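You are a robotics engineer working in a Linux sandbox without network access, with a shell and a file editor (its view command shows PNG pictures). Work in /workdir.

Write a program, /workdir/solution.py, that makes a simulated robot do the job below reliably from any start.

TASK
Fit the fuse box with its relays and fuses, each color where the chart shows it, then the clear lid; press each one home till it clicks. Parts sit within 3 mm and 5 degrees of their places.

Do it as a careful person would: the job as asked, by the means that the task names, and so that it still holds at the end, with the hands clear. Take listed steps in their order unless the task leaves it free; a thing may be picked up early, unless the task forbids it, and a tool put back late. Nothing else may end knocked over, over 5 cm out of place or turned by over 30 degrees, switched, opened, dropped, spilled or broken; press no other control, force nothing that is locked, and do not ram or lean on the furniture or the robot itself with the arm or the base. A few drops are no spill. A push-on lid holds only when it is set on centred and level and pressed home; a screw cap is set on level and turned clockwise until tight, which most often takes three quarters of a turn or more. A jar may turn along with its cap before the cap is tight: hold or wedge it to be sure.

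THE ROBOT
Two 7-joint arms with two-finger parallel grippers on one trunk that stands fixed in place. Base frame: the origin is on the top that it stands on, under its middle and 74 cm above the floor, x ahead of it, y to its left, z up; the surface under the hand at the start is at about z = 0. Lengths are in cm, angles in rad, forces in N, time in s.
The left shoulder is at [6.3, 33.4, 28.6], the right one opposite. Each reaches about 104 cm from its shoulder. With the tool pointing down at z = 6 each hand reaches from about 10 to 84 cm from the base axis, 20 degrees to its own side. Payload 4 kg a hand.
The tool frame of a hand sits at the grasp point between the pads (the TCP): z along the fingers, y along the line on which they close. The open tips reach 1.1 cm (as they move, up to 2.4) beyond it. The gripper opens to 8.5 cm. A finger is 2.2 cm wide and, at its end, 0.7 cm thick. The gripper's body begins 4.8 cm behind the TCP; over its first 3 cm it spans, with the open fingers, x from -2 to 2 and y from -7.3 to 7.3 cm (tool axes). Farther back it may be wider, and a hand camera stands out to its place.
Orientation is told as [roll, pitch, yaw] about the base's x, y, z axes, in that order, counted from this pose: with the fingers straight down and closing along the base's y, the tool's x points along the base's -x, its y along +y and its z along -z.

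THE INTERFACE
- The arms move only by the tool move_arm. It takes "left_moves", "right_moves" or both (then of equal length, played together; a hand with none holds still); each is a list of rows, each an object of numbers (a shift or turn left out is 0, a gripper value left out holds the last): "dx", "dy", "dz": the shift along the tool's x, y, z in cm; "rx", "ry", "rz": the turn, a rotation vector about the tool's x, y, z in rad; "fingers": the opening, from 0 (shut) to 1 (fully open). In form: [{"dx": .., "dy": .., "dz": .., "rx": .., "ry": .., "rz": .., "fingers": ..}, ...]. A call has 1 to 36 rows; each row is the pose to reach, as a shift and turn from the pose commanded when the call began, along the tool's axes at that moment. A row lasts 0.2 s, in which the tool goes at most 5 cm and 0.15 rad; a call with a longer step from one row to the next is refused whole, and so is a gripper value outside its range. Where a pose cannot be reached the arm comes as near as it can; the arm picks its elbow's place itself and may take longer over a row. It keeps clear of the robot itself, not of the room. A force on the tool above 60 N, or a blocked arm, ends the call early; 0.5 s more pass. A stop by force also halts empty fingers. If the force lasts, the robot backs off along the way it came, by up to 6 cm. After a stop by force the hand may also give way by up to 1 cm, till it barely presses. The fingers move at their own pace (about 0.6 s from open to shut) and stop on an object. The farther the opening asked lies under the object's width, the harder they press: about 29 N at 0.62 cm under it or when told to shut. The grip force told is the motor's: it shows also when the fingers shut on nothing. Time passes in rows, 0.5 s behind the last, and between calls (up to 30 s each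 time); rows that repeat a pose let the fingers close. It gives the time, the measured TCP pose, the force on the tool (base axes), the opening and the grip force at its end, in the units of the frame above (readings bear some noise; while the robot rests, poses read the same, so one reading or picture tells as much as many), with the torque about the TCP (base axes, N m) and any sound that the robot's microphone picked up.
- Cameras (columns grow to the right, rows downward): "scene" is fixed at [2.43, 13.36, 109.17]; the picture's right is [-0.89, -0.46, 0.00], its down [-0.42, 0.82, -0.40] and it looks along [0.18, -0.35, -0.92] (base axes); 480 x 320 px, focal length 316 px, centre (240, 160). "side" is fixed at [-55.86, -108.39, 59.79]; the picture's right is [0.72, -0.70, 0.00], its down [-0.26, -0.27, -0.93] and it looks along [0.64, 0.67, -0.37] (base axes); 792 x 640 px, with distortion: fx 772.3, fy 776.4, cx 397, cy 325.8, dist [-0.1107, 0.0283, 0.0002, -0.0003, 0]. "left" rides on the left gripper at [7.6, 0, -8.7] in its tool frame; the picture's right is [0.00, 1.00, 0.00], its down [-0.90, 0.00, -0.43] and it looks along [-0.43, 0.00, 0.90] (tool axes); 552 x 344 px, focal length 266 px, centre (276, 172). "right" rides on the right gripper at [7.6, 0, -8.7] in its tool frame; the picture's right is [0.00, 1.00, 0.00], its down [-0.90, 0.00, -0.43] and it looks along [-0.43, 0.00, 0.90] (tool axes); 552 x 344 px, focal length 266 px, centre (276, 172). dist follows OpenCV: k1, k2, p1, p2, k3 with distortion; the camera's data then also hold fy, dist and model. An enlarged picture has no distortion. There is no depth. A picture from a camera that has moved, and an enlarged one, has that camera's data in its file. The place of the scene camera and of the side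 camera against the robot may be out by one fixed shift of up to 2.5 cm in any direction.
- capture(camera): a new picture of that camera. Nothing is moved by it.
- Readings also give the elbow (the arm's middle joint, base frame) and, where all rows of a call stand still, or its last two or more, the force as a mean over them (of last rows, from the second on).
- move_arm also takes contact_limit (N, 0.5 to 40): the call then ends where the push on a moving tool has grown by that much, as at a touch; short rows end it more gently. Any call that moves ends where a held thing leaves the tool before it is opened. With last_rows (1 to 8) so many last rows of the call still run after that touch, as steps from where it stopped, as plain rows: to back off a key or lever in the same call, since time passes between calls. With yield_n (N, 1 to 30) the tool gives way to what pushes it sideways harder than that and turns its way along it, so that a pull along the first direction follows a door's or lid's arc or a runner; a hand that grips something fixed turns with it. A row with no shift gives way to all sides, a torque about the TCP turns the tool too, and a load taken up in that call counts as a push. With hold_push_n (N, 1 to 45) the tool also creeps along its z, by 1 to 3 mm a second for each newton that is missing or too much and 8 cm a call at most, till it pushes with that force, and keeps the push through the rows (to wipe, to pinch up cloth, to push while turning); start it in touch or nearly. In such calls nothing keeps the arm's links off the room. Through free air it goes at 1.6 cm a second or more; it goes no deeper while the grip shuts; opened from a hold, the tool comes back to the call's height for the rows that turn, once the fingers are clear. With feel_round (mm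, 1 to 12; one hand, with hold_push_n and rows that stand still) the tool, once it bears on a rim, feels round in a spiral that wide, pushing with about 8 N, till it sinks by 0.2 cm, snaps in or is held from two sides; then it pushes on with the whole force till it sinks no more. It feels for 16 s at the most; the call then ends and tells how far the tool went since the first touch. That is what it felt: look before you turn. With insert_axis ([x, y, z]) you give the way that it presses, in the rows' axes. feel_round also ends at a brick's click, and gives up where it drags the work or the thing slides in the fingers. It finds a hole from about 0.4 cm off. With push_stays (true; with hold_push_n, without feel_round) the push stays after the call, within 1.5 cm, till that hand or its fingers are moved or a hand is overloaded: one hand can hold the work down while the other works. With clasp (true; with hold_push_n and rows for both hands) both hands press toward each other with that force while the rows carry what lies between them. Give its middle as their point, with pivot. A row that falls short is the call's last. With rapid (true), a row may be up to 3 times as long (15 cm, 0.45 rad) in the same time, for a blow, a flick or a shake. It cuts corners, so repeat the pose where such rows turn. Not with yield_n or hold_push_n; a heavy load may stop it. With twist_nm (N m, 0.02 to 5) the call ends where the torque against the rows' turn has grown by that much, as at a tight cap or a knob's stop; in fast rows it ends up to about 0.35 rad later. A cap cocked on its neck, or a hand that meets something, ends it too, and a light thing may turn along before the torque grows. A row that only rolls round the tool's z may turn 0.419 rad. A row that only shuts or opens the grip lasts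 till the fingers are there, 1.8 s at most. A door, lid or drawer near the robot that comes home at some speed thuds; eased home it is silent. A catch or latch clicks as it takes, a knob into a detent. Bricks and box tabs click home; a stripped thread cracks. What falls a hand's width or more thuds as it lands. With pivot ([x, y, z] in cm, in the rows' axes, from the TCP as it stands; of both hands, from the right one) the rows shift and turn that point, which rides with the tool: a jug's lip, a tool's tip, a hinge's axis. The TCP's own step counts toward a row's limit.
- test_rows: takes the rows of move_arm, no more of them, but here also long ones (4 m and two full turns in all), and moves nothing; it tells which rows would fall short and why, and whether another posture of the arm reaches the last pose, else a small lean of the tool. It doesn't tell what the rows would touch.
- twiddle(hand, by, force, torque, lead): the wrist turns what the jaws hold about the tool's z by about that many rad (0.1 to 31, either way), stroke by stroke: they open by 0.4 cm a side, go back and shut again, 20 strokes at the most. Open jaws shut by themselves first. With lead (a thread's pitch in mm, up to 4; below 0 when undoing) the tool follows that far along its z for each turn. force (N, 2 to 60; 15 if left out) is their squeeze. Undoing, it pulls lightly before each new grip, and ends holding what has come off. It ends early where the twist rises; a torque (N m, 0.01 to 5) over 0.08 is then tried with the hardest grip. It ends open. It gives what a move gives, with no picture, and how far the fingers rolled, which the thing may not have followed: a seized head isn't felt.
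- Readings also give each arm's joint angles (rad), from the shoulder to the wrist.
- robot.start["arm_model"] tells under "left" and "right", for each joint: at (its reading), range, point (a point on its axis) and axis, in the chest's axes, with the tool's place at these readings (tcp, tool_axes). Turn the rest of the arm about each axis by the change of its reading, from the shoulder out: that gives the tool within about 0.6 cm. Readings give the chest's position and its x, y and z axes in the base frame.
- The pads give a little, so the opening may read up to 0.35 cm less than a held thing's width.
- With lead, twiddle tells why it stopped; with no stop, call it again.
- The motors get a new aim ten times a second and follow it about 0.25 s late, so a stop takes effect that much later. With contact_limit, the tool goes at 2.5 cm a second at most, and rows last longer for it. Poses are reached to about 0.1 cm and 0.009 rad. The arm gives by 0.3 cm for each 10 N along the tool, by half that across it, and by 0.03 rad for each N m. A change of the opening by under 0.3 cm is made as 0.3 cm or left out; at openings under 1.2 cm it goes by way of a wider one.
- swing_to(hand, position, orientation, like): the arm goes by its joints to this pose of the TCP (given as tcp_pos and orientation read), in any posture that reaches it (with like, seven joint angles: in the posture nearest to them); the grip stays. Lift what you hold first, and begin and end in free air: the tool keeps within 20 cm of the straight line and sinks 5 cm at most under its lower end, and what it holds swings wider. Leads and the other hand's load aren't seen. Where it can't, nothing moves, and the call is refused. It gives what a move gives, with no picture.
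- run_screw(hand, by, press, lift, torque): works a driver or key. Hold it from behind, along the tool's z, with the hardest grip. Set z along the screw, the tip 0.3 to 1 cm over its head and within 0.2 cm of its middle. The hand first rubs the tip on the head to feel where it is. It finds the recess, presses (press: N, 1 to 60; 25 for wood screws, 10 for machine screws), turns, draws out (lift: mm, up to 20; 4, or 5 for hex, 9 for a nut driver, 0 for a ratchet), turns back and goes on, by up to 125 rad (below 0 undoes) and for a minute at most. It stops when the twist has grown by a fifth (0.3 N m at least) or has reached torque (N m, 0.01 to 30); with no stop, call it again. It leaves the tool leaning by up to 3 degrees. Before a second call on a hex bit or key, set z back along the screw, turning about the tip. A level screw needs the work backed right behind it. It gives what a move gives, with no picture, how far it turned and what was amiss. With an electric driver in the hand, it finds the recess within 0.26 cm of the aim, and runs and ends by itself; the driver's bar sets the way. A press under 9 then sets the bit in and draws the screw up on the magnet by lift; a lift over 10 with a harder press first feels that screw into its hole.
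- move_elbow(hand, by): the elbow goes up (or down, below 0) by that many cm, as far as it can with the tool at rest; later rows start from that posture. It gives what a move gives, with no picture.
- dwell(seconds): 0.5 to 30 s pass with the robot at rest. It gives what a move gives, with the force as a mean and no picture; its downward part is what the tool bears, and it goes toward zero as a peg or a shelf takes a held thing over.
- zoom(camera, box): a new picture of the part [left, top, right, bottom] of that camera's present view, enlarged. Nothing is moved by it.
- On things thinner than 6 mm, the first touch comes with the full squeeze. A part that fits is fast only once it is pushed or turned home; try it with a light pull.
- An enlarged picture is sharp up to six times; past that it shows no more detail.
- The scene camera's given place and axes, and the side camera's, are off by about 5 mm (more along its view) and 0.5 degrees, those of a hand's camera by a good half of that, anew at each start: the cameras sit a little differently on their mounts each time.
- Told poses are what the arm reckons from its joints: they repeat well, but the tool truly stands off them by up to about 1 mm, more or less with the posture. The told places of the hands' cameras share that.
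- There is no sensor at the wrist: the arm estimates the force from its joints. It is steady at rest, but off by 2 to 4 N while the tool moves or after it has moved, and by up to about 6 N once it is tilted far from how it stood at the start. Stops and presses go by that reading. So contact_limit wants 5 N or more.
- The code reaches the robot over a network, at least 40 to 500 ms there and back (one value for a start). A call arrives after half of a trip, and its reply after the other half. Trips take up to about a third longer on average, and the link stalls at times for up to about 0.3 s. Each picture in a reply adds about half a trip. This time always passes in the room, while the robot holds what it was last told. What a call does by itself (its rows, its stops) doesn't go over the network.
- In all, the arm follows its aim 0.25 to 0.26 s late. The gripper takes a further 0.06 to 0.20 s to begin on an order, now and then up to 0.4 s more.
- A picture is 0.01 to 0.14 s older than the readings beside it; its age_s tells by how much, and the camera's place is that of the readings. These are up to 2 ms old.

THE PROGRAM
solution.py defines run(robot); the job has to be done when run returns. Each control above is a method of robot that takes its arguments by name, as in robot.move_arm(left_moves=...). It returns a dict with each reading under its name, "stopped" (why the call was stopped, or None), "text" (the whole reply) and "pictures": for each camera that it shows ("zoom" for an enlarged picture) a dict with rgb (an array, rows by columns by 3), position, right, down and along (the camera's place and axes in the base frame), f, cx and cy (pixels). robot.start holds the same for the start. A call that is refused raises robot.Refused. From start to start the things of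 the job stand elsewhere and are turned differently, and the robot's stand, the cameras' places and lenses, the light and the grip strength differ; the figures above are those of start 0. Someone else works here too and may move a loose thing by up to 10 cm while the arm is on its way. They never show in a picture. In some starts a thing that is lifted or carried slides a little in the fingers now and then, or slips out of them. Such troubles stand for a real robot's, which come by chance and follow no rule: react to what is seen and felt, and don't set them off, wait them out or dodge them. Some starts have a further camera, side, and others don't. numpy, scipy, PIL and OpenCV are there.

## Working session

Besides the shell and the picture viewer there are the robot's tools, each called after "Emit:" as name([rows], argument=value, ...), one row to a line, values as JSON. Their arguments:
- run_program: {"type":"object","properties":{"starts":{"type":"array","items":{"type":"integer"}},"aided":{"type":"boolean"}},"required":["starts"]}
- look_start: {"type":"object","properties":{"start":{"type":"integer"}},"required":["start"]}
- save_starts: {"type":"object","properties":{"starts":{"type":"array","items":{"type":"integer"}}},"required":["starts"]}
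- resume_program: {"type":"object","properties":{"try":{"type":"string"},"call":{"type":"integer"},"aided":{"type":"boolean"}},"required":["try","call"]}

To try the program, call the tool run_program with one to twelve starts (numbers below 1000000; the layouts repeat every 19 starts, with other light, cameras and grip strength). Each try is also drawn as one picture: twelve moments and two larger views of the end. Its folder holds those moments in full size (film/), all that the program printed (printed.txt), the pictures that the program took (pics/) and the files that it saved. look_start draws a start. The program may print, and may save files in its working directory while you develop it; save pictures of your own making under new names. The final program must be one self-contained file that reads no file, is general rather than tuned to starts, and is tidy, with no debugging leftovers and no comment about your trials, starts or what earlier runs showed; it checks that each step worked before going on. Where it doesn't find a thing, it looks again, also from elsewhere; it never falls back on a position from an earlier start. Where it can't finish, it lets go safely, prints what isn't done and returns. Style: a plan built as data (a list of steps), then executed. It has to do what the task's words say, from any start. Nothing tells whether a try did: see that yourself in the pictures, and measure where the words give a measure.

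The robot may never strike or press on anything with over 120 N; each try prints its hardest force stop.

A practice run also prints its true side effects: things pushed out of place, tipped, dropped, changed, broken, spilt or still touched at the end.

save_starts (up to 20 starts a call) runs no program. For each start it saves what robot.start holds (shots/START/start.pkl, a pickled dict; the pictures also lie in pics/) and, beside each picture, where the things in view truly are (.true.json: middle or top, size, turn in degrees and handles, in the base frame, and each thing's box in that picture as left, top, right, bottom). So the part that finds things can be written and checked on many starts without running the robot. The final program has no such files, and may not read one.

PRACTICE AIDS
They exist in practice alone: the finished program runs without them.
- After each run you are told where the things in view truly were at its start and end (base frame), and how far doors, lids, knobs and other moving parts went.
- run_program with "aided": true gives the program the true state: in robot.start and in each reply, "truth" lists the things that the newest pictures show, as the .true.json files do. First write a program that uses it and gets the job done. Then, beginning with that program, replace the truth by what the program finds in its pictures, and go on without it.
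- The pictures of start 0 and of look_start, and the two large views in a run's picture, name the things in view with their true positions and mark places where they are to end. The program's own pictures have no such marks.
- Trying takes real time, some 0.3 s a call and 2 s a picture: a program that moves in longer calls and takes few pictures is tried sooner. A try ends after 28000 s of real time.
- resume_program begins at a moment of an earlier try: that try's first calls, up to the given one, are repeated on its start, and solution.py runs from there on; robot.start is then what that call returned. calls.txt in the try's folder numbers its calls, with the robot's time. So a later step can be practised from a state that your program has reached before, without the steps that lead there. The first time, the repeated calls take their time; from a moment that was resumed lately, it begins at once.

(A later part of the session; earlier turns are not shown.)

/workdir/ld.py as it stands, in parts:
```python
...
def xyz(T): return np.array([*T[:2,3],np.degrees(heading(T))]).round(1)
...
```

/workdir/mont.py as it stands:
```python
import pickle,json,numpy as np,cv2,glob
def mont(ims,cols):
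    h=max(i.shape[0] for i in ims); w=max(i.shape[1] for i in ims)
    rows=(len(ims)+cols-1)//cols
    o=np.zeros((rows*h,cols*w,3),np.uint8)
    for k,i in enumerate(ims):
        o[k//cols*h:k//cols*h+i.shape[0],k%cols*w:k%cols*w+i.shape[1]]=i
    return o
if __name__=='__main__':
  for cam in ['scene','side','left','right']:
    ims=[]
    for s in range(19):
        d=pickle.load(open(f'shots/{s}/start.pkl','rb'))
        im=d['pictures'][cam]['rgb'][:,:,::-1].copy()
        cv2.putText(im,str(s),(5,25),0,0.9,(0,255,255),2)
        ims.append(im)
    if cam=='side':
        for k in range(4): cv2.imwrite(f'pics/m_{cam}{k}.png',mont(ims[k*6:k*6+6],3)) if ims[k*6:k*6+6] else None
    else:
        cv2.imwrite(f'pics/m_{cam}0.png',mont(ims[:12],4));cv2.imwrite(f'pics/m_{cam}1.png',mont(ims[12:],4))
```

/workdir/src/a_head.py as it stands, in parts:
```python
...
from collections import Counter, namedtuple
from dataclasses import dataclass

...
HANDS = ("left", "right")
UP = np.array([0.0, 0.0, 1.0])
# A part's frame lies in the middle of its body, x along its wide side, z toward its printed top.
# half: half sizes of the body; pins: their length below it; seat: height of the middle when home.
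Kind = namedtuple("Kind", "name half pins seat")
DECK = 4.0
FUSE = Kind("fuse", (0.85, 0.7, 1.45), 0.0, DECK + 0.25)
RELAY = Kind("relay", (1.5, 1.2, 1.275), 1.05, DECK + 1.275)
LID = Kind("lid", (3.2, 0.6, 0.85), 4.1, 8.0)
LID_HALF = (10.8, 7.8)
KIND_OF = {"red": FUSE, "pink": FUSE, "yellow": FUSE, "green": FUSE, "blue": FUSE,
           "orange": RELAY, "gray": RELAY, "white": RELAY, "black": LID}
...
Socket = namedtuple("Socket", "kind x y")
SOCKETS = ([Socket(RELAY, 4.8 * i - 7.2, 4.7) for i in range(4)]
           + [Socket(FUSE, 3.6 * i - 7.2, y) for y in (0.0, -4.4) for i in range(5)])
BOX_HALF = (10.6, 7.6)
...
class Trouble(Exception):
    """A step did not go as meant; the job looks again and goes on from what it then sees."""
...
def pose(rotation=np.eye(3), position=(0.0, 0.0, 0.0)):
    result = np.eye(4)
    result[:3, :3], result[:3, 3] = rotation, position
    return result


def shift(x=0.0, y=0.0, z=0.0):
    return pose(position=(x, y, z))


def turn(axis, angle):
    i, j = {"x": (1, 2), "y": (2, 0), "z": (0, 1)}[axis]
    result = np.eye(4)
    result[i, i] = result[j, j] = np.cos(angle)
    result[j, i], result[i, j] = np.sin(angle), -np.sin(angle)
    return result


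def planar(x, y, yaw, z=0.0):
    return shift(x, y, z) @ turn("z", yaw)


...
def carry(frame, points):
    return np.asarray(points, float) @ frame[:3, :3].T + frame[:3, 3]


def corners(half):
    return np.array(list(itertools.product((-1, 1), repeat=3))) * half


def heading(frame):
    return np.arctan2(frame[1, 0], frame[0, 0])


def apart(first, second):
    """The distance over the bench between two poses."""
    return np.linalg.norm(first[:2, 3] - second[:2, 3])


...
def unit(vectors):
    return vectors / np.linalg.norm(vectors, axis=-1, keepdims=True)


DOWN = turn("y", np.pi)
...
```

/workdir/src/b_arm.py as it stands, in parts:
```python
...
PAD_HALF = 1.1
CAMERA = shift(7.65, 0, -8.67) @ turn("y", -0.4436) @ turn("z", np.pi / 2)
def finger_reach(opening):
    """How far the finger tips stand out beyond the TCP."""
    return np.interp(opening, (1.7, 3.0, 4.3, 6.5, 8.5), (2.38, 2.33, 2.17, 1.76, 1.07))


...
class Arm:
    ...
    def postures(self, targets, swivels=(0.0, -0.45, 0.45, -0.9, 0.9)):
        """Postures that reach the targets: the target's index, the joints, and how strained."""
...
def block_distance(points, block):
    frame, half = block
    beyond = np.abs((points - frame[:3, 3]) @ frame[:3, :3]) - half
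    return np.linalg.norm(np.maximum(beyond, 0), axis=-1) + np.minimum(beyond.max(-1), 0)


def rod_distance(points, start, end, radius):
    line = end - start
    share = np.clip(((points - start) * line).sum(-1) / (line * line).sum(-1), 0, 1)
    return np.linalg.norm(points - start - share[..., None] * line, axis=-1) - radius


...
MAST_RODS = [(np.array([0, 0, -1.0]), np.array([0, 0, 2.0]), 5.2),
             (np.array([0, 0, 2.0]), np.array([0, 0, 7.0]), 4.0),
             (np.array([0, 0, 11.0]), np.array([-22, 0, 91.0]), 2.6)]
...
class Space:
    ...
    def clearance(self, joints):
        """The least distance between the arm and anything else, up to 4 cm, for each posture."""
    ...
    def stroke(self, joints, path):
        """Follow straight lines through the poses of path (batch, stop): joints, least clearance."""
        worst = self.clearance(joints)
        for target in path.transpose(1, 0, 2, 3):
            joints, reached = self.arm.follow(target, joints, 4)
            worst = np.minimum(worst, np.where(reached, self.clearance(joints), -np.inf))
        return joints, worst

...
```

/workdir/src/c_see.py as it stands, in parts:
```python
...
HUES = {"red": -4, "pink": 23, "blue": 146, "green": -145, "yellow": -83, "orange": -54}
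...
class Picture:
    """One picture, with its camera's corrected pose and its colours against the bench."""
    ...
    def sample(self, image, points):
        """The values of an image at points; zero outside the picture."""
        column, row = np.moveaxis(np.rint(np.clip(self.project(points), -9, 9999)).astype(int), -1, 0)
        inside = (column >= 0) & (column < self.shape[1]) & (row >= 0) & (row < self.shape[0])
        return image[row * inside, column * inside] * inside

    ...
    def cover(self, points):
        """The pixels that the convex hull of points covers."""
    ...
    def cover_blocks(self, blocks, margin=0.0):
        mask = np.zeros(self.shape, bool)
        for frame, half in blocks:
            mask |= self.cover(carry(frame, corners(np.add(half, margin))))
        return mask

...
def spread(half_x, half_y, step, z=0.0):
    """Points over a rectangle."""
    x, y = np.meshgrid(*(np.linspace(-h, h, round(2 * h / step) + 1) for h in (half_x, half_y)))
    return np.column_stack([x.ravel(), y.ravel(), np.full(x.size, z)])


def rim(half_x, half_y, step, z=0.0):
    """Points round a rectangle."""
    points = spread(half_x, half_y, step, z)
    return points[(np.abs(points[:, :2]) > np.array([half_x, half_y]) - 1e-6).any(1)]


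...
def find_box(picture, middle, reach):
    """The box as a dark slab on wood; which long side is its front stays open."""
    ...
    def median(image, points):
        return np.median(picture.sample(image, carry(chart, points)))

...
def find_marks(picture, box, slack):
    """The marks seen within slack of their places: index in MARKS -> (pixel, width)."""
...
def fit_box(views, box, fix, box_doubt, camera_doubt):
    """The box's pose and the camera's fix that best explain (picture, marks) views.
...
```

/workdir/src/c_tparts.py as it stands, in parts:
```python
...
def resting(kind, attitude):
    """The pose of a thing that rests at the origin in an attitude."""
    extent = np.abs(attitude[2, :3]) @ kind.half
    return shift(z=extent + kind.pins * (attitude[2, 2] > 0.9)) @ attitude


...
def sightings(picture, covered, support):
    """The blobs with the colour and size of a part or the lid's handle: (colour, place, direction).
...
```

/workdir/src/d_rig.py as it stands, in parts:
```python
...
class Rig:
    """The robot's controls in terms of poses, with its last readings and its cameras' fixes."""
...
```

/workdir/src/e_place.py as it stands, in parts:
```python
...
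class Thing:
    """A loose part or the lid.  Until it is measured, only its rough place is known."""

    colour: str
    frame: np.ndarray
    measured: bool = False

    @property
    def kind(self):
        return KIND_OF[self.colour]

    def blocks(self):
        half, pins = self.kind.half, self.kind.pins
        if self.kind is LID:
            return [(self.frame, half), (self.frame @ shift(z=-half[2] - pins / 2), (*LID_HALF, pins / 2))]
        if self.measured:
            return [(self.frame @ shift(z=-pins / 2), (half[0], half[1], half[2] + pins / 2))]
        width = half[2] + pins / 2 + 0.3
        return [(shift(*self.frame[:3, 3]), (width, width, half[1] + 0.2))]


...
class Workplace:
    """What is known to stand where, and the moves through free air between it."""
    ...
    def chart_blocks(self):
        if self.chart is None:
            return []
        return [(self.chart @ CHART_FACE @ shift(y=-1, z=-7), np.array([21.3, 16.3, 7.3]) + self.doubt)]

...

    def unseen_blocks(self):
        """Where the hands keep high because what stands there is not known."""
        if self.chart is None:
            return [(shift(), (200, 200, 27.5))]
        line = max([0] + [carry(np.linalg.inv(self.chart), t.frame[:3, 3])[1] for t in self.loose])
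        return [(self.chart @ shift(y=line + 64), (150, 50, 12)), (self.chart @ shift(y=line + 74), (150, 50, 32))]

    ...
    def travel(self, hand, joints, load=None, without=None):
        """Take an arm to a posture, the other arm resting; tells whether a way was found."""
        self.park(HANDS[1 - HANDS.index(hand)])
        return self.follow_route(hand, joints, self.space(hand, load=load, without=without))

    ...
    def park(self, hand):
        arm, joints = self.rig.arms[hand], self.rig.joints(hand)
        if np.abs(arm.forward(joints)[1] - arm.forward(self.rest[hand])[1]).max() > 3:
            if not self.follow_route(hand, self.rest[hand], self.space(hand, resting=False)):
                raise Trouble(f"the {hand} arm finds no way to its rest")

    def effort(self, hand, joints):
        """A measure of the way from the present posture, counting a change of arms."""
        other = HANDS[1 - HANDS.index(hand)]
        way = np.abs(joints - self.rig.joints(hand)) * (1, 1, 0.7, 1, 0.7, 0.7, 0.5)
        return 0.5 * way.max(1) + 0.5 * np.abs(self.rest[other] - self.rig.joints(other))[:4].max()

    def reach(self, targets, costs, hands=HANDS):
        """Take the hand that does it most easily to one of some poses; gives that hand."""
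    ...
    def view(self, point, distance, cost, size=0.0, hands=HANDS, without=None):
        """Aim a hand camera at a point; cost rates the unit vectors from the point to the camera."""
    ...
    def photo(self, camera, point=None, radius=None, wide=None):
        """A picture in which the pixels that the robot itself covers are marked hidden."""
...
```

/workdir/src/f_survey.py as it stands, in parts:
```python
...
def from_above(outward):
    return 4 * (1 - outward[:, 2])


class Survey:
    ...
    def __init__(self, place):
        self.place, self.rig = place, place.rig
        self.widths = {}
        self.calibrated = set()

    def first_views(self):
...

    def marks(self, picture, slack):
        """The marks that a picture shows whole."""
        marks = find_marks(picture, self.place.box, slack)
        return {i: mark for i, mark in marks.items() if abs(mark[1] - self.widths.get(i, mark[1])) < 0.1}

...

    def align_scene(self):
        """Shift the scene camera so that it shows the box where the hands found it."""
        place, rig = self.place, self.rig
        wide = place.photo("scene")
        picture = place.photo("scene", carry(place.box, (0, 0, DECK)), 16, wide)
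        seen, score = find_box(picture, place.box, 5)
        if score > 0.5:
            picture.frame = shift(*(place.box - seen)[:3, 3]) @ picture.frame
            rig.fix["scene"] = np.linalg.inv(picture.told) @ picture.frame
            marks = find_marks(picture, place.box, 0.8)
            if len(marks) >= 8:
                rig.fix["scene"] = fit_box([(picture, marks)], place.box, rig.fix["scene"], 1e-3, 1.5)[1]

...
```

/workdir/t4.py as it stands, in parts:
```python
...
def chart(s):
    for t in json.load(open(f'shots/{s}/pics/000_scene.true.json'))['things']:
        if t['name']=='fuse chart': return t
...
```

```bash
cd /workdir && python3 - <<'E'
s=open('src/a_head.py').read()
s=s.replace('''# half: half sizes of the body; pins: their length below it; seat: height of the middle when home.
Kind = namedtuple("Kind", "name half pins seat")''','''# half: half sizes of the body; pins: their length below it; seat: height of the middle when home;
# grip: how far below its top the finger tips go.  The lid's body is its handle, with the tray as pins.
Kind = namedtuple("Kind", "name half pins seat grip")''')
s=s.replace('0.0, DECK + 0.25)','0.0, DECK + 0.25, 1.25)').replace('1.05, DECK + 1.275)','1.05, DECK + 1.275, 1.8)').replace('4.1, 8.0)','4.1, 8.0, 1.35)')
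open('src/a_head.py','w').write(s)

s=open('src/e_place.py').read()
s=s.replace('''    def blocks(self):
        half, pins''','''    @property
    def position(self):
        return self.frame[:3, 3]

    @property
    def upright(self):
        return self.measured and self.frame[2, 2] > 0.9

    def blocks(self):
        half, pins''')
s=s.replace('''    def unseen_blocks(self):''','''    def on_box(self, point, margin=0.0):
        return (np.abs(carry(np.linalg.inv(self.box), point)[:2]) < np.add(BOX_HALF, margin)).all()

    def free_spots(self, room, without):
        """Spots on the bench between robot, box and chart with so much room, and the room each has."""
        anchors = np.vstack([[arm.shoulder for arm in self.rig.arms.values()], np.zeros(3),
                             carry(self.box, corners((22, 14, 0))), carry(self.chart, corners((21, 9, 0)))])
        hull = cv2.convexHull(np.float32(anchors[:, :2]))
        spots = spread(51, 60, 3) + (51, 0, 0)
        spots = spots[[cv2.pointPolygonTest(hull, (x, y), True) > 1 for x, y, _ in spots]]
        rods = MAST_RODS + [arm.rods(self.rest[hand])[0] for hand, arm in self.rig.arms.items()]
        gaps = np.min([block_distance(spots + UP, block) for block in self.blocks(without) + self.unseen_blocks()]
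                      + [rod_distance(spots + UP, *rod) for rod in rods], 0)
        return spots[gaps > room], gaps[gaps > room]

    def unseen_blocks(self):''')
open('src/e_place.py','w').write(s)

s=open('src/f_survey.py').read()
s=s.replace('''        self.widths = {}
        self.calibrated = set()
''','''        self.widths = {hand: {} for hand in HANDS}
        self.boxes = {}
''')
a=s.index('    def marks(self'); b=s.index('    def align_scene')
s=s[:a]+'''    def marks(self, hand, picture, box, slack):
        """The marks that a picture shows whole."""
        marks = find_marks(picture, box, slack)
        return {i: mark for i, mark in marks.items() if abs(mark[1] - self.widths[hand].get(i, mark[1])) < 0.1}

    def calibrate(self, hand):
        """Learn where an arm reckons the box and how its camera sits, by turning the camera over the deck."""
        place, rig = self.place, self.rig
        leans = [(azimuth, tilt) for tilt in np.arange(0, 0.9, 0.1) for azimuth in np.arange(0, 6.2, np.pi / 6)]
        targets = [place.box @ shift(z=DECK) @ turn("z", azimuth) @ turn("y", tilt) @ shift(z=17) @ DOWN
                   @ turn("z", roll) for azimuth, tilt in leans for roll in (0, 1.5, 3)]
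        place.reach(np.array(targets), np.repeat([8 * tilt for _, tilt in leans], 3), [hand])
        posture, pictures, box, fix = rig.joints(hand), [], place.box, rig.fix[hand]
        for roll in np.array([2.2, 0, -2.2]) * (np.sign(posture[6]) or 1):
            posture[6] = roll
            if place.space(hand).clearance(posture)[0] > 0 and place.travel(hand, posture):
                wide = place.photo(hand)
                if not self.boxes and not pictures:
                    rough = find_box(wide, box, 6)[0]
                    box = max(rough, rough @ turn("z", np.pi), key=lambda box: len(find_marks(wide, box, 1.0)))
                pictures.append(place.photo(hand, carry(box, (0, 0, DECK)), 11, wide))
        for slack in (1.2, 0.4, 0.15):
            views = [(picture, find_marks(picture, box, slack)) for picture in pictures]
            if sum(len(marks) >= 6 for _, marks in views) < 2:
                raise Trouble("the print on the box is not to be made out")
            box, fix, misses = fit_box(views, box, fix, 1.0, 0.5)
            for picture in pictures:
                picture.frame = picture.told @ fix
        if np.median(misses) > 0.06:
            raise Trouble("the views of the box disagree")
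        self.widths[hand] = {i: np.median([marks[i][1] for _, marks in views if i in marks])
                             for i in {i for _, marks in views for i in marks}}
        place.box, self.boxes[hand], rig.fix[hand] = box, box, fix

    def locate_box(self, hand, picture):
        """The box as an arm reckons it in its present posture."""
        box = self.boxes.get(hand, self.place.box)
        picture.hidden |= picture.cover_blocks([b for t in self.place.fitted.values() for b in t.blocks()], 0.15)
        marks = self.marks(hand, picture, box, 0.35)
        if len(marks) < 3:
            return box
        fitted, _, misses = fit_box([(picture, marks)], box, self.rig.fix[hand], 0.1, 1e-4)
        return fitted if np.median(misses) < 0.06 else box

'''+s[b:]
s+='''
    def note(self, picture):
        """Bring the record of the loose things up to date with a picture."""
        place = self.place
        fitted = [block for thing in place.fitted.values() for block in thing.blocks()]
        covered = picture.cover_blocks(place.chart_blocks() + fitted, 0.6)
        deck = picture.cover(carry(place.box, corners((*BOX_HALF, 0)) + (0, 0, DECK + 0.7)))
        seen = [Thing(colour, planar(*point[:2], yaw, resting(LID, np.eye(4))[2, 3] if colour == "black" else point[2]))
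                for colour, point, yaw in sightings(picture, covered, lambda p: DECK * deck[int(p[1]), int(p[0])])]
        lids = [block for thing in seen + place.loose if thing.kind is LID for block in thing.blocks()]
        seen = [thing for thing in seen if thing.kind is LID or thing.colour in HUES
                or all(block_distance(thing.position, block) > 1 for block in lids)]
        bare = picture.wood & ~picture.hidden
        for thing in list(place.loose):
            again = [other for other in seen if other.kind is thing.kind and apart(other.frame, thing.frame) < 2.2
                     and (other.colour == thing.colour or not {other.colour, thing.colour} & set(HUES))]
            seen = [other for other in seen if other not in again]
            if again and (not thing.measured or apart(again[0].frame, thing.frame) > 1.5):
                thing.frame, thing.measured = again[0].frame, False
            elif not again and picture.sample(bare, thing.position + spread(0.8, 0.8, 0.8)).all():
                place.loose.remove(thing)
        place.loose += seen

    def search(self, done, near):
        """Look over the bench, beginning near a point, until done() holds; tells whether it does."""
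        place = self.place
        spots = spread(37.5, 50, 25) + (42.5, 0, 0)
        spots = np.vstack([near * (1, 1, 0), spots[np.argsort(np.linalg.norm(spots - near, axis=1))]])
        spots = spots[block_distance(spots, place.unseen_blocks()[0]) > 0]
        for hand in HANDS:
            place.park(hand)
        wide = place.photo("scene")
        for spot in spots:
            if wide.sample(np.ones(wide.shape), spot + rim(8, 8, 16)).any() and not done():
                self.note(place.photo("scene", spot, 20, wide))
        for distance, spot in itertools.product((42, 30), spots):
            if done():
                return True
            with suppress(Trouble):
                self.note(place.photo(place.view(spot, distance, from_above)))
        return done()

    def measure(self, hand, thing):
        """Measure a thing from where a hand is; tells whether its top end is certain, None if it is not seen."""
        place = self.place
        wide = place.photo(hand)
        before, known = thing.frame, thing.measured
        self.note(wide)
        if thing not in place.loose:
            raise Trouble(f"the {thing.colour} {thing.kind.name} is not where it was")
        picture = place.photo(hand, thing.position, 2.2 + max(thing.kind.half), wide)
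        ground = DECK * place.on_box(thing.position)
        frame, fit, certain = measure(picture, thing.colour, thing.position, ground, picture.hidden)
        if fit < 0.25:
            return None
        if known and apart(frame, before) < 1.5:
            twins = [np.eye(4), turn("z", np.pi)] + [turn("x", np.pi), turn("y", np.pi)] * (not certain)
            frame = max((frame @ twin for twin in twins), key=lambda twin: (twin * before)[:3, :3].sum())
        thing.frame, thing.measured = frame, True
        return certain

    def inspect(self, thing):
        """Look closely at a thing, from several sides if need be, until its pose is known."""
        place, tried = self.place, []
        for _ in range(4):
            axis = thing.frame[:3, 2 if thing.measured else 0]

            def cost(outward):
                again = sum(4 * (outward @ other > 0.97) for other in tried)
                if thing.kind is FUSE:
                    return from_above(outward) + 12 * np.maximum(0, 0.55 - np.abs(outward @ axis)) + again
                return from_above(outward) + again

            hand = place.view(thing.position, 30 if thing.kind is LID else 23, cost, 1.2, without=thing)
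            tried.append(unit(carry(self.rig.tool(hand), CAMERA[:3, 3]) - thing.position))
            certain = self.measure(hand, thing)
            if certain:
                return
            if certain is None and len(tried) > 1:
                break
        if certain is None:
            place.loose.remove(thing)
        raise Trouble(f"the {thing.colour} {thing.kind.name} is not to be made out")
'''
open('src/f_survey.py','w').write(s)
s=open('src/a_head.py').read()
s=s.replace('from dataclasses import','from contextlib import suppress\nfrom dataclasses import')
open('src/a_head.py','w').write(s)
E
cat > src/g_plan.py <<'E'
# ---------------------------------------------------------------------------- planning a move

# A way to hold a thing: the tool's pose, the thing's pose in the tool, its width, and a rating.
Grasp = namedtuple("Grasp", "tool held width cost")
# Take a thing with a grasp, coming from one posture; set it at a goal, coming from another.
Move = namedtuple("Move", "cost hand grasp take goal put")
JAW_GAP = 1.2
STAND_OFF = 7.5


def grasps(thing, axes, slants, skews=(0.0,)):
    """Grasps that close along the level ones of a thing's axes; slants and axes map to their costs.

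    A slant above zero has the camera on the upper side; a skew turns the thing as the fingers shut.
    """
    kind, frame = thing.kind, thing.frame
    up = int(np.abs(frame[2, :3]).argmax())
    top, bottom = frame[2, 3] + kind.half[up], frame[2, 3] - kind.half[up]
    found = []
    for axis, sign, slant, skew in itertools.product(set(axes) - {up}, (1, -1), slants, skews):
        across, pins = sign * frame[:3, axis], kind.pins * (axis == 2)
        width = 2 * kind.half[axis] + pins
        ahead = 0.45 * abs(np.sin(slant))
        if abs(slant) > 0.6 and kind is not LID:
            ahead = min(ahead, kind.half[3 - up - axis] - 0.25 - PAD_HALF * np.cos(slant))
        height = max(top - kind.grip, bottom + 0.2 + PAD_HALF * abs(np.sin(slant)))
        level = pose(np.column_stack([np.cross(UP, across), across, -UP]),
                     (*carry(frame, (0, 0, -pins / 2))[:2], height))
        tool = shift(ahead * np.sign(slant)) @ turn("y", slant) @ shift(z=-finger_reach(width))
        found.append(Grasp(level @ turn("z", skew) @ tool, np.linalg.inv(level @ tool) @ frame, width,
                           axes[axis] + slants[slant] + 6 * abs(skew)))
    return found


def top_grasps(thing):
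    return grasps(thing, {1: 0} if thing.kind is LID else {0: 0, 1: 0.2}, {0.0: 0})


def slanted_grasps(thing):
    """Grasps from the side of a thing's top end that allow a quarter turn."""
    found = grasps(thing, {0: 0, 1: 0}, {0.87: 0, 0.97: 0.4, 0.78: 0.4, -0.72: 1.5})
    return [grasp for grasp in found if grasp.held[2, 2] < 0 or thing.frame[2, 2] < -0.9]


def any_grasps(thing):
    slants = {slant: 1.5 * abs(slant) + (slant < 0) for slant in (0, 0.25, 0.5, 0.75, 0.9, 1.0, -0.25, -0.5, -0.75)}
    axes = {0: 2, 1: 0} if thing.kind is LID else {0: 0, 1: 0, 2: 0.7}
    return grasps(thing, axes, slants, (0.0, 0.2, -0.2, 0.4, -0.4))


def approach(tools, kind):
    """The poses by which the hand comes to each of some poses: along its fingers, then straight down."""
    raised = shift(z=1.5 + kind.pins) @ tools
    return np.stack([raised @ shift(z=-STAND_OFF), raised @ shift(z=-STAND_OFF / 2), raised, tools], -3)


class Planner:
    """Finds moves that bring a thing nearer to being fitted."""

    def __init__(self, place):
        self.place, self.rig = place, place.rig

    def entries(self, hand, tools, costs, kind, space, way):
        """Cheapest first: (cost, index, posture) from which a hand gets to one of some poses."""
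        paths = approach(tools, kind)
        index, joints, strain = self.rig.arms[hand].postures(paths[:, 0])
        totals = costs[index] + strain + way(joints)
        order = np.argsort(totals)
        for start in range(0, min(len(order), 900), 150):
            some = order[start:start + 150]
            clear = space.stroke(joints[some], paths[index[some], 1:])[1]
            for i in some[clear > 0.1]:
                yield totals[i], index[i], joints[i]

    def takes(self, thing, options, without):
        """The best few (cost, hand, grasp, posture) for taking a thing."""
        found = []
        for hand, width in itertools.product(HANDS, {grasp.width for grasp in options}):
            some = [grasp for grasp in options if grasp.width == width]
            space, best = self.place.space(hand, width + JAW_GAP, without=without), {}
            for cost, i, joints in self.entries(hand, np.array([g.tool for g in some]), np.array([g.cost for g in some]),
                                                thing.kind, space, lambda joints: self.place.effort(hand, joints)):
                best.setdefault(i, (cost, hand, some[i], joints))
                if len(best) > 3:
                    break
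            found += best.values()
        return sorted(found, key=lambda take: take[0])

    def puts(self, hand, grasp, start, thing, goals, costs, without):
        """Cheapest first: (cost, goal, posture) for setting a held thing at one of some goals."""
        tools = goals @ np.linalg.inv(grasp.held)
        usable = np.flatnonzero(tools[:, 2, 2] < -0.5)
        seated = self.place.on_box(goals[0, :3, 3])
        load = None if seated else (thing.kind, grasp.held)
        space = self.place.space(hand, grasp.width + (0.6 if seated else JAW_GAP), load, without)
        for cost, i, joints in self.entries(hand, tools[usable], costs[usable], thing.kind, space,
                                            lambda joints: 0.4 * np.abs(joints - start).max(1)):
            yield cost, goals[usable[i]], joints

    def move(self, thing, options, goals, costs, good=None, without=None):
        """The cheapest move of a thing to one of some goals that good(thing there) accepts."""
        without, moves = without or thing, []
        for cost, hand, grasp, take in self.takes(thing, options, without):
            if moves and cost + costs.min() > min(move.cost for move in moves) - 0.3:
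                break
            judged = set()
            for more, goal, put in self.puts(hand, grasp, take, thing, goals, costs, without):
                if len(judged) > 5:
                    break
                if goal.tobytes() not in judged and (good is None or good(Thing(thing.colour, goal, True))):
                    moves.append(Move(cost + more, hand, grasp, take, goal, put))
                    break
                judged.add(goal.tobytes())
        return min(moves, key=lambda move: move.cost, default=None)

    def bench_goals(self, thing, attitudes, room):
        """Poses at free spots, near the box and handy for the arms, with their costs."""
        spots, gaps = self.place.free_spots(room, thing)
        spans = np.array([np.linalg.norm(spots[:, :2] - arm.shoulder[:2], axis=1) for arm in self.rig.arms.values()])
        costs = (np.linalg.norm(spots - self.place.box[:3, 3], axis=1) / 40 + np.maximum(0, room + 5 - gaps) / 4
                 + np.linalg.norm(spots - thing.position, axis=1) / 80 + np.maximum(0, np.abs(spans - 46).min(0) - 8) / 5)
        chosen = []
        for i in np.argsort(costs):
            if len(chosen) < 14 and all(np.linalg.norm(spots[i] - spots[j]) > 5 for j in chosen):
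                chosen.append(i)
        turns = [turn("z", yaw) @ resting(thing.kind, attitude)
                 for attitude in attitudes for yaw in np.arange(0, 6.2, np.pi / 6)]
        if not chosen:
            raise Trouble("the bench has no free spot")
        return np.array([shift(*spots[i]) @ t for i in chosen for t in turns]), np.repeat(costs[chosen], len(turns))

    def seat(self, thing, socket, without=None):
        """The move from standing upright into the socket, best with the print the right way round."""
        home = self.place.box @ shift(socket.x, socket.y, socket.kind.seat)
        return self.move(thing, top_grasps(thing), np.array([home, home @ turn("z", np.pi)]),
                         np.array([0, 0 if thing.kind is LID else 6.0]), without=without)

    def next_move(self, thing, socket):
        """The next move of a thing on its way to a socket, or off the box if there is no socket for it."""
        def seats(there):
            return socket is None or self.seat(there, socket, thing) is not None

        def stands(there):
            return socket is None or len(self.takes(there, slanted_grasps(there), thing)) > 0

        if thing.upright:
            move = socket and self.seat(thing, socket)
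            room = 14.5 if thing.kind is LID else 3.5
            move = move or self.move(thing, any_grasps(thing), *self.bench_goals(thing, [np.eye(4)], room), seats)
        else:
            lying = abs(thing.frame[2, 2]) < 0.5
            sides = [turn("x", sign * np.pi / 2) @ turn("z", quarter * np.pi / 2) for sign, quarter in
                     itertools.product((1,), range(4))]
            move = lying and self.move(thing, slanted_grasps(thing), *self.bench_goals(thing, [np.eye(4)], 3.5), seats)
            move = move or self.move(thing, any_grasps(thing), *self.bench_goals(thing, sides, 3.5), stands)
        if not move:
            raise Trouble(f"no hand can take the {thing.colour} {thing.kind.name} where it lies")
        return move
E
cat > t16.py <<'E'
from ld import *
import re
class Fake:
    class Refused(Exception): pass
    def __init__(s,st): s.start=pickle.load(open(f'shots/{st}/start.pkl','rb'))
def true_frame(t):
    k=KIND_OF['black' if 'lid' in t['name'] else t['name'].split()[0]]
    if k is LID: return planar(*t['centre'][:2],np.radians(t['yaw']),t['centre'][2]+2.05)
    return shift(*t['centre'])@turn('z',np.radians(t['yaw']))@turn('x',np.radians(t['tilt']))@shift(z=k.pins/2)
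def world(st):
    tr={}
    for f in glob.glob(f'shots/{st}/pics/*.true.json'):
        for t in json.load(open(f))['things']: tr[t['name'],round(t['centre'][0]),round(t['centre'][1])]=t
    rig=Rig(Fake(st)); place=Workplace(rig); place.doubt=0
    ch=[t for t in tr.values() if 'chart' in t['name']][0]
    place.chart=planar(*ch['centre'][:2],np.radians(ch['yaw']))
    p=Picture(rig.readings['pictures']['scene'],np.eye(4))
    b,sc=find_box(p,shift(45,0),45)
    if (carry(np.linalg.inv(b),place.chart[:3,3]))[1]<0: b=b@turn('z',np.pi)
    place.box=b
    things=[Thing('black' if 'lid' in t['name'] else t['name'].split()[0],true_frame(t),True) for t in tr.values() if 'chart' not in t['name']]
    return rig,place,things,sc
COL=['gray', 'orange', 'white', 'gray', 'green', 'pink', 'red', 'blue', 'yellow', 'blue', 'pink', 'yellow', 'red', 'green']
if __name__=='__main__':
  for st in map(int,sys.argv[1:]):
    rig,place,things,sc=world(st); place.loose=things
    rig.readings=dict(rig.readings)
    for h in HANDS: rig.readings[h+'_joint angles']=place.rest[h]
    pl=Planner(place); t0=time.time(); out=[]
    for col,so in list(zip(COL,SOCKETS))+[('black',Socket(LID,0,0))]:
        c=[t for t in place.loose if t.colour==col]
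        if not c: out.append(col+':missing'); continue
        t=c[0]; txt=''
        for n in range(4):
            try: m=pl.next_move(t,so)
            except Trouble as e: txt+=f'!FAIL{t.position.round()}'; break
            txt+=m.hand[0].upper()
            for h in HANDS: rig.readings[h+'_joint angles']=place.rest[h]
            rig.readings[m.hand+'_joint angles']=m.put
            t.frame=m.goal
            if place.on_box(t.position):
                place.loose.remove(t); place.fitted[so]=t
                if (t.frame*place.box)[0,0]+(t.frame*place.box)[1,0]<0 and col!='black': txt+='f'
                break
        out.append(txt)
    print(st,xyz(place.box),round(sc,2),' '.join(out),round(time.time()-t0,1),flush=True)
E
(python3 t16.py 0 1 2 3 4 5 6 7 8 > o1.txt 2>&1 &) ; python3 t16.py 9 10 11 12 13 14 15 16 17 18 > o2.txt 2>&1; sleep 5; cat o1.txt o2.txt
```

```text
0 [ 27.9  -8.5 -91.1] 0.91 RRR LLL LLL LLL LR RRR !FAIL[19. -8.  1.] RRR RRR RRR LLR RL !FAIL[19. -8.  1.] LLL L 10.5
1 [ 23.3  -9.2 -88.9] 0.9 RLR LLR LR RRR RR RL RLR RLR LLLL LR RR RR RRLL RRRR R 30.9
2 [ 18.5  16.1 -90.8] 0.92 RRR RLR RLL RLR LR RLR RRR RRR RRR RRRR RRR RR !FAIL[9. 5. 1.] LLL LR 32.5
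3 [ 51.7   6.1 179.2] 0.83 RLL LRR LL LLL RR RR RR RRR RLL LLL LLL RR RRR RR RR 8.7
4 [ 28.8  28.  -86.3] 0.56 LL LR RRR LLL RRRR RR RLR RR RRR LR RLR RR RR RR LR 17.3
9 [  52.1    6.7 -176.1] 0.83 LLL LL LLL LRR RRR RR LL LL LLL LL LL LL LLL LLL LR 9.1
10 [ 53.3   4.9 178.5] 0.84 LRR LL LLL LRL LLL LL LLL LL LLL RLL LLL LL RR RR RR 8.2
11 [  51.6    7.8 -177.5] 0.8 LLL LRR !FAIL[96.  6.  1.] LLL LRR RRR RLL LLL LL LLL LRR LL RLL RRR LR 10.4
12 [ 52.3   4.8 178.9] 0.88 RRR RR LLL LLL RR RR RR RRR RR RRR RLL RRR RR RR RR 8.1
13 [ 27.   -6.5 -89.3] 0.85 RR RRR LR RLR RR RLL LLL LLR LR LR RL LR RR RRL L 9.9
14 [ 54.2   6.8 177.5] 0.81 LLL LLL LLL LL LL LL LL LL LLL LLL LLL LLL LL RR LR 9.0
15 [ 26.9  17.8 -87.5] 0.86 RRR RRR LRL LLL LRR RLR RRR LL LL LLR RR LR RRR RRR L 9.5
16 [ 22.7  -7.7 -93.2] 0.86 RRR RR RLR LL LLL LLR RR LLL LLL LR RLL LRR LL LLL L 10.9
17 [ 26.6   2.5 -90.7] 0.87 RRR !FAIL[19. -7.  1.] LL LLL LL LRL RLR RR RRR RR RL LL LL LRL L 8.0
18 [ 29.8   5.8 -88.2] 0.88 LR LR RRR LR LRR RRR RLR LLL !FAIL[39.  4.  1.] LLL LLL !FAIL[39.  4.  1.] LRL RL L 9.8
```

```bash
cd /workdir && sleep 20; cat o1.txt | tail -4; cat > t17.py <<'E'
from t16 import *
for st in range(19):
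    rig,place,things,sc=world(st)
    # correct the scene camera by the true places of the vivid parts
    p=Picture(rig.readings['pictures']['scene'],np.eye(4))
    seen=sightings(p,np.zeros(p.shape,bool),lambda q:0)
    d=[]
    for t in things:
        c=[s for s in seen if s[0]==t.colour and np.linalg.norm(s[1][:2]-t.position[:2])<4 and t.kind is FUSE]
        if c and np.linalg.norm(t.position-place.box[:3,3])<35: d.append(t.position[:2]-c[0][1][:2])
    d=np.median(d,0) if d else np.zeros(2)
    box=shift(*d)@place.box
    out=[]
    for t in things:
        if t.kind is LID: continue
        pts=carry(np.linalg.inv(box)@t.frame,corners(t.kind.half))
        g=block_distance(pts*(1,1,0),(np.eye(4),(10.6,7.6,5))).min()
        if g<3.5: out.append(f'{t.colour} gap {g:.1f} at {xyz(np.linalg.inv(box)@t.frame)}')
    far=[(t.colour,round(min(np.linalg.norm(t.position[:2]-a.shoulder[:2]) for a in rig.arms.values()))) for t in things]
    print(st,xyz(box),d.round(1),len(things),out,[f for f in far if f[1]>72])
E
python3 t17.py
```

```text
5 [ 54.5   5.8 178.5] 0.89 LL LRR !FAIL[91. -5.  1.] LLL LL LL LL LL LL RR RRR RR RLL green:missing RR 6.3
6 [ 23.6   1.3 -89.3] 0.84 RRR RRR RLR !FAIL[14.  2.  1.] LLL LLL LLL LL RL RRR RL LLL LLL LLL L 9.2
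7 [ 23.7  -8.9 -91.8] 0.91 LRR RRR LL RLR RR RR RRR RR RLL RR RR RRR LLL LLL L 10.4
8 [ 53.    6.1 179.3] 0.87 LLR RRR RRR LLR LR RR RRR LL LRR RR LL LL LL LL LR 7.7
0 [ 29.   -7.5 -91.1] [1.1 1.1] 15 ['pink gap 2.6 at [ 14.7   7.3 -93.9]', 'red gap 0.4 at [   1.    -9.6 -172.9]', 'red gap 1.6 at [ 3.4 10.8 46.1]', 'gray gap 2.8 at [-9.8 12.3 32.1]'] []
1 [ 23.8  -7.8 -88.9] [0.5 1.4] 15 ['yellow gap 1.7 at [ 12.4  -9.2 -27.1]', 'yellow gap 2.3 at [  3.   10.9 -94.1]', 'orange gap 2.5 at [  7.6 -12.1  58.9]'] []
2 [ 18.8  17.1 -90.8] [0.3 1. ] 15 ['yellow gap 1.6 at [-11.   10.8 145.8]', 'red gap 0.5 at [  11.9   -9.3 -112.2]', 'gray gap 2.2 at [   5.6  -11.6 -103.2]'] []
3 [ 52.8   6.8 179.2] [1.  0.7] 15 ['yellow gap 2.3 at [  9.2  11.3 -65.2]', 'blue gap 3.0 at [-15.1  -6.1 -26.2]', 'gray gap 2.4 at [ -14.7    7.7 -117.2]', 'gray gap 1.3 at [  -1.7   10.6 -100.2]'] [('black', 79)]
4 [ 28.6  26.  -86.3] [-0.2 -2. ] 15 ['yellow gap 1.2 at [ 13.1  -6.2 -23.7]', 'white gap 1.9 at [ -1.3 -11.4 120.3]'] []
5 [ 52.4   6.3 178.5] [-2.1  0.5] 14 ['pink gap 1.5 at [ 13.8  -6.1 120.5]', 'pink gap 0.8 at [ 0.5 -9.4 84.5]', 'red gap 3.2 at [ -9.4 -11.7 -94.5]'] [('orange', 85), ('white', 89), ('gray', 85), ('black', 77)]
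6 [ 23.6   2.3 -89.3] [0. 1.] 15 ['green gap 1.3 at [  13.5   -8.1 -139.7]', 'gray gap 2.3 at [-13.9   9.1 149.3]', 'orange gap 0.0 at [  -9.4   -9.1 -172.7]', 'gray gap 0.7 at [  0.  -10.1  73.3]'] []
7 [ 23.2  -7.8 -91.8] [-0.5  1.2] 15 ['green gap 2.5 at [  14.2   -5.  -168.2]'] []
8 [ 52.    6.4 179.3] [-1.   0.3] 15 ['yellow gap 0.9 at [-12.2   9.4 -89.3]', 'blue gap 3.1 at [15.3  7.2 67.7]'] [('gray', 87), ('gray', 73), ('black', 80)]
9 [  51.5    6.3 -176.1] [-0.6 -0.5] 15 ['red gap 2.8 at [  13.1  -11.3 -102.9]', 'green gap 2.5 at [ 11.5  11.4 -67.9]', 'gray gap 2.2 at [  -6.1   11.5 -163.9]'] [('white', 76), ('black', 87)]
10 [ 52.6   6.5 178.5] [-0.7  1.6] 15 ['green gap 3.2 at [ 10.5  11.9 -80.5]', 'yellow gap 2.8 at [ 13.3 -10.3 151.5]', 'gray gap -0.2 at [-11.3  -9.1  96.5]'] [('black', 91)]
11 [  51.7    6.6 -177.5] [ 0.1 -1.3] 15 ['blue gap 2.2 at [  0.7 -10.8 -96.5]'] [('gray', 81), ('white', 94), ('black', 80)]
12 [ 52.3   6.2 178.9] [-0.   1.3] 15 ['blue gap 0.3 at [ 1.1 -9.2 68.1]', 'pink gap 1.7 at [  8.9  10.9 -40.9]', 'gray gap 0.5 at [-10.5  10.  124.1]'] [('black', 85)]
13 [ 28.4  -7.2 -89.3] [ 1.4 -0.7] 15 ['pink gap 2.6 at [11.8 11.5 29.3]', 'orange gap 2.2 at [-13.1  10.9 -80.7]', 'gray gap 1.5 at [-13.1 -10.   86.3]'] []
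14 [ 52.6   6.3 177.5] [-1.6 -0.5] 15 ['blue gap 3.0 at [  4.   11.8 -73.5]', 'yellow gap 3.1 at [ 14.4  10.5 -81.5]', 'green gap 1.8 at [ 14.1  -5.1 104.5]', 'gray gap 1.5 at [  0.6 -10.8 -15.5]'] [('black', 90)]
15 [ 28.6  15.9 -87.5] [ 1.7 -1.9] 15 ['yellow gap 1.6 at [13.7  8.3 55.5]'] []
16 [ 23.5  -7.4 -93.2] [0.8 0.4] 15 ['green gap 1.8 at [  1.7 -11.  153.2]', 'green gap 2.9 at [ 14.9  -9.2 105.2]', 'gray gap 2.5 at [  9.  -11.6   7.2]'] []
17 [ 28.5   2.8 -90.7] [1.9 0.3] 15 ['red gap 2.2 at [-14.4  -6.4  61.7]', 'yellow gap 2.1 at [ 13.8   9.  -71.3]', 'orange gap 0.1 at [ 9.5 -9.3 97.7]', 'gray gap 1.0 at [ 4.7 10.5 40.7]'] []
18 [ 28.6   6.2 -88.2] [-1.2  0.4] 15 ['yellow gap 0.7 at [ 2.6 10.  35.2]', 'blue gap 2.9 at [  15.1   -7.3 -133.8]', 'red gap 3.3 at [ -2.6  12.1 104.2]'] []
```

```bash
cd /workdir && cat > t18.py <<'E'
from t16 import *
for st,pos in ((11,(96,6)),(5,(91,-5))):
    rig,place,things,sc=world(st); place.loose=things
    t=min(things,key=lambda t:np.linalg.norm(t.position[:2]-pos)); print(t.colour,t.position,np.degrees(heading(t.frame)),xyz(place.chart), rig.arms['left'].lengths)
    gs=any_grasps(t); tools=np.array([g.tool for g in gs])
    for h in HANDS:
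        idx,j,s=rig.arms[h].postures(tools)
        print(h,len(gs),len(idx))
        if len(idx):
            sp=place.space(h,4.2,without=t); c=sp.clearance(j)
            for i in np.argsort(-c)[:4]: print('  ',c[i],tools[idx[i]][:3,2],j[i])
    print([ (t2.colour,t2.position) for t2 in things if t2 is not t and np.linalg.norm(t2.position-t.position)<30])
E
python3 t18.py
```

```text
white [96.199  5.838  1.2  ] 72.0 [ 46.1 -29.  169. ] [42.074 31.436 30.95 ]
left 180 77
   -0.26534944400981786 [ 0.594 -0.335 -0.732] [ 0.222  1.475 -0.001  0.331 -0.336  0.634  0.491]
   -0.2653494440348485 [ 0.594 -0.335 -0.732] [ 0.164  1.501 -0.453  0.319  0.221  0.628  0.351]
   -0.2653494440524349 [ 0.594 -0.335 -0.732] [ 0.288  1.476  0.449  0.345 -0.868  0.683  0.607]
   -0.2653494441670379 [ 0.594 -0.335 -0.732] [ 0.125  1.548 -0.902  0.31   0.76   0.664  0.232]
right 180 0
[('gray', array([87.138, 27.201,  1.2  ])), ('gray', array([73.255, 16.541,  1.2  ])), ('black', array([79.7 ,  1.  ,  4.95]))]
white [90.545 -5.322  1.2  ] 122.0 [ 46.2 -28.6 168. ] [42.077 31.429 30.95 ]
left 180 54
   -0.5744107005559327 [ 0.558 -0.392 -0.732] [ 0.371  1.382 -0.001  0.555 -0.347  0.495  0.487]
   -0.5744107005568795 [ 0.558 -0.392 -0.732] [ 0.272  1.418 -0.458  0.542  0.341  0.494  0.194]
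   -0.5744107005583075 [ 0.558 -0.392 -0.732] [ 0.479  1.393  0.455  0.568 -0.961  0.582  0.705]
   -0.5744107005664372 [ 0.558 -0.392 -0.732] [ 0.571  1.451  0.906  0.579 -1.453  0.717  0.787]
right 180 94
   -0.2715768317618168 [ 0.638  0.239 -0.732] [ 0.299  1.246 -0.002  0.885 -0.147  0.264  0.187]
   -0.27157683176366065 [ 0.638  0.239 -0.732] [ 0.137  1.297 -0.472  0.872  0.903  0.349 -0.496]
   -0.2715768317639333 [ 0.638  0.239 -0.732] [ 0.47   1.27   0.469  0.899 -1.074  0.395  0.749]
   -0.27157683176585623 [ 0.638  0.239 -0.732] [ 0.61   1.368  0.923  0.909 -1.564  0.613  0.86 ]
[('orange', array([88.118, 13.025,  1.2  ])), ('gray', array([89.77, 19.45,  1.2 ])), ('black', array([76.3 ,  2.2 ,  4.95]))]
```

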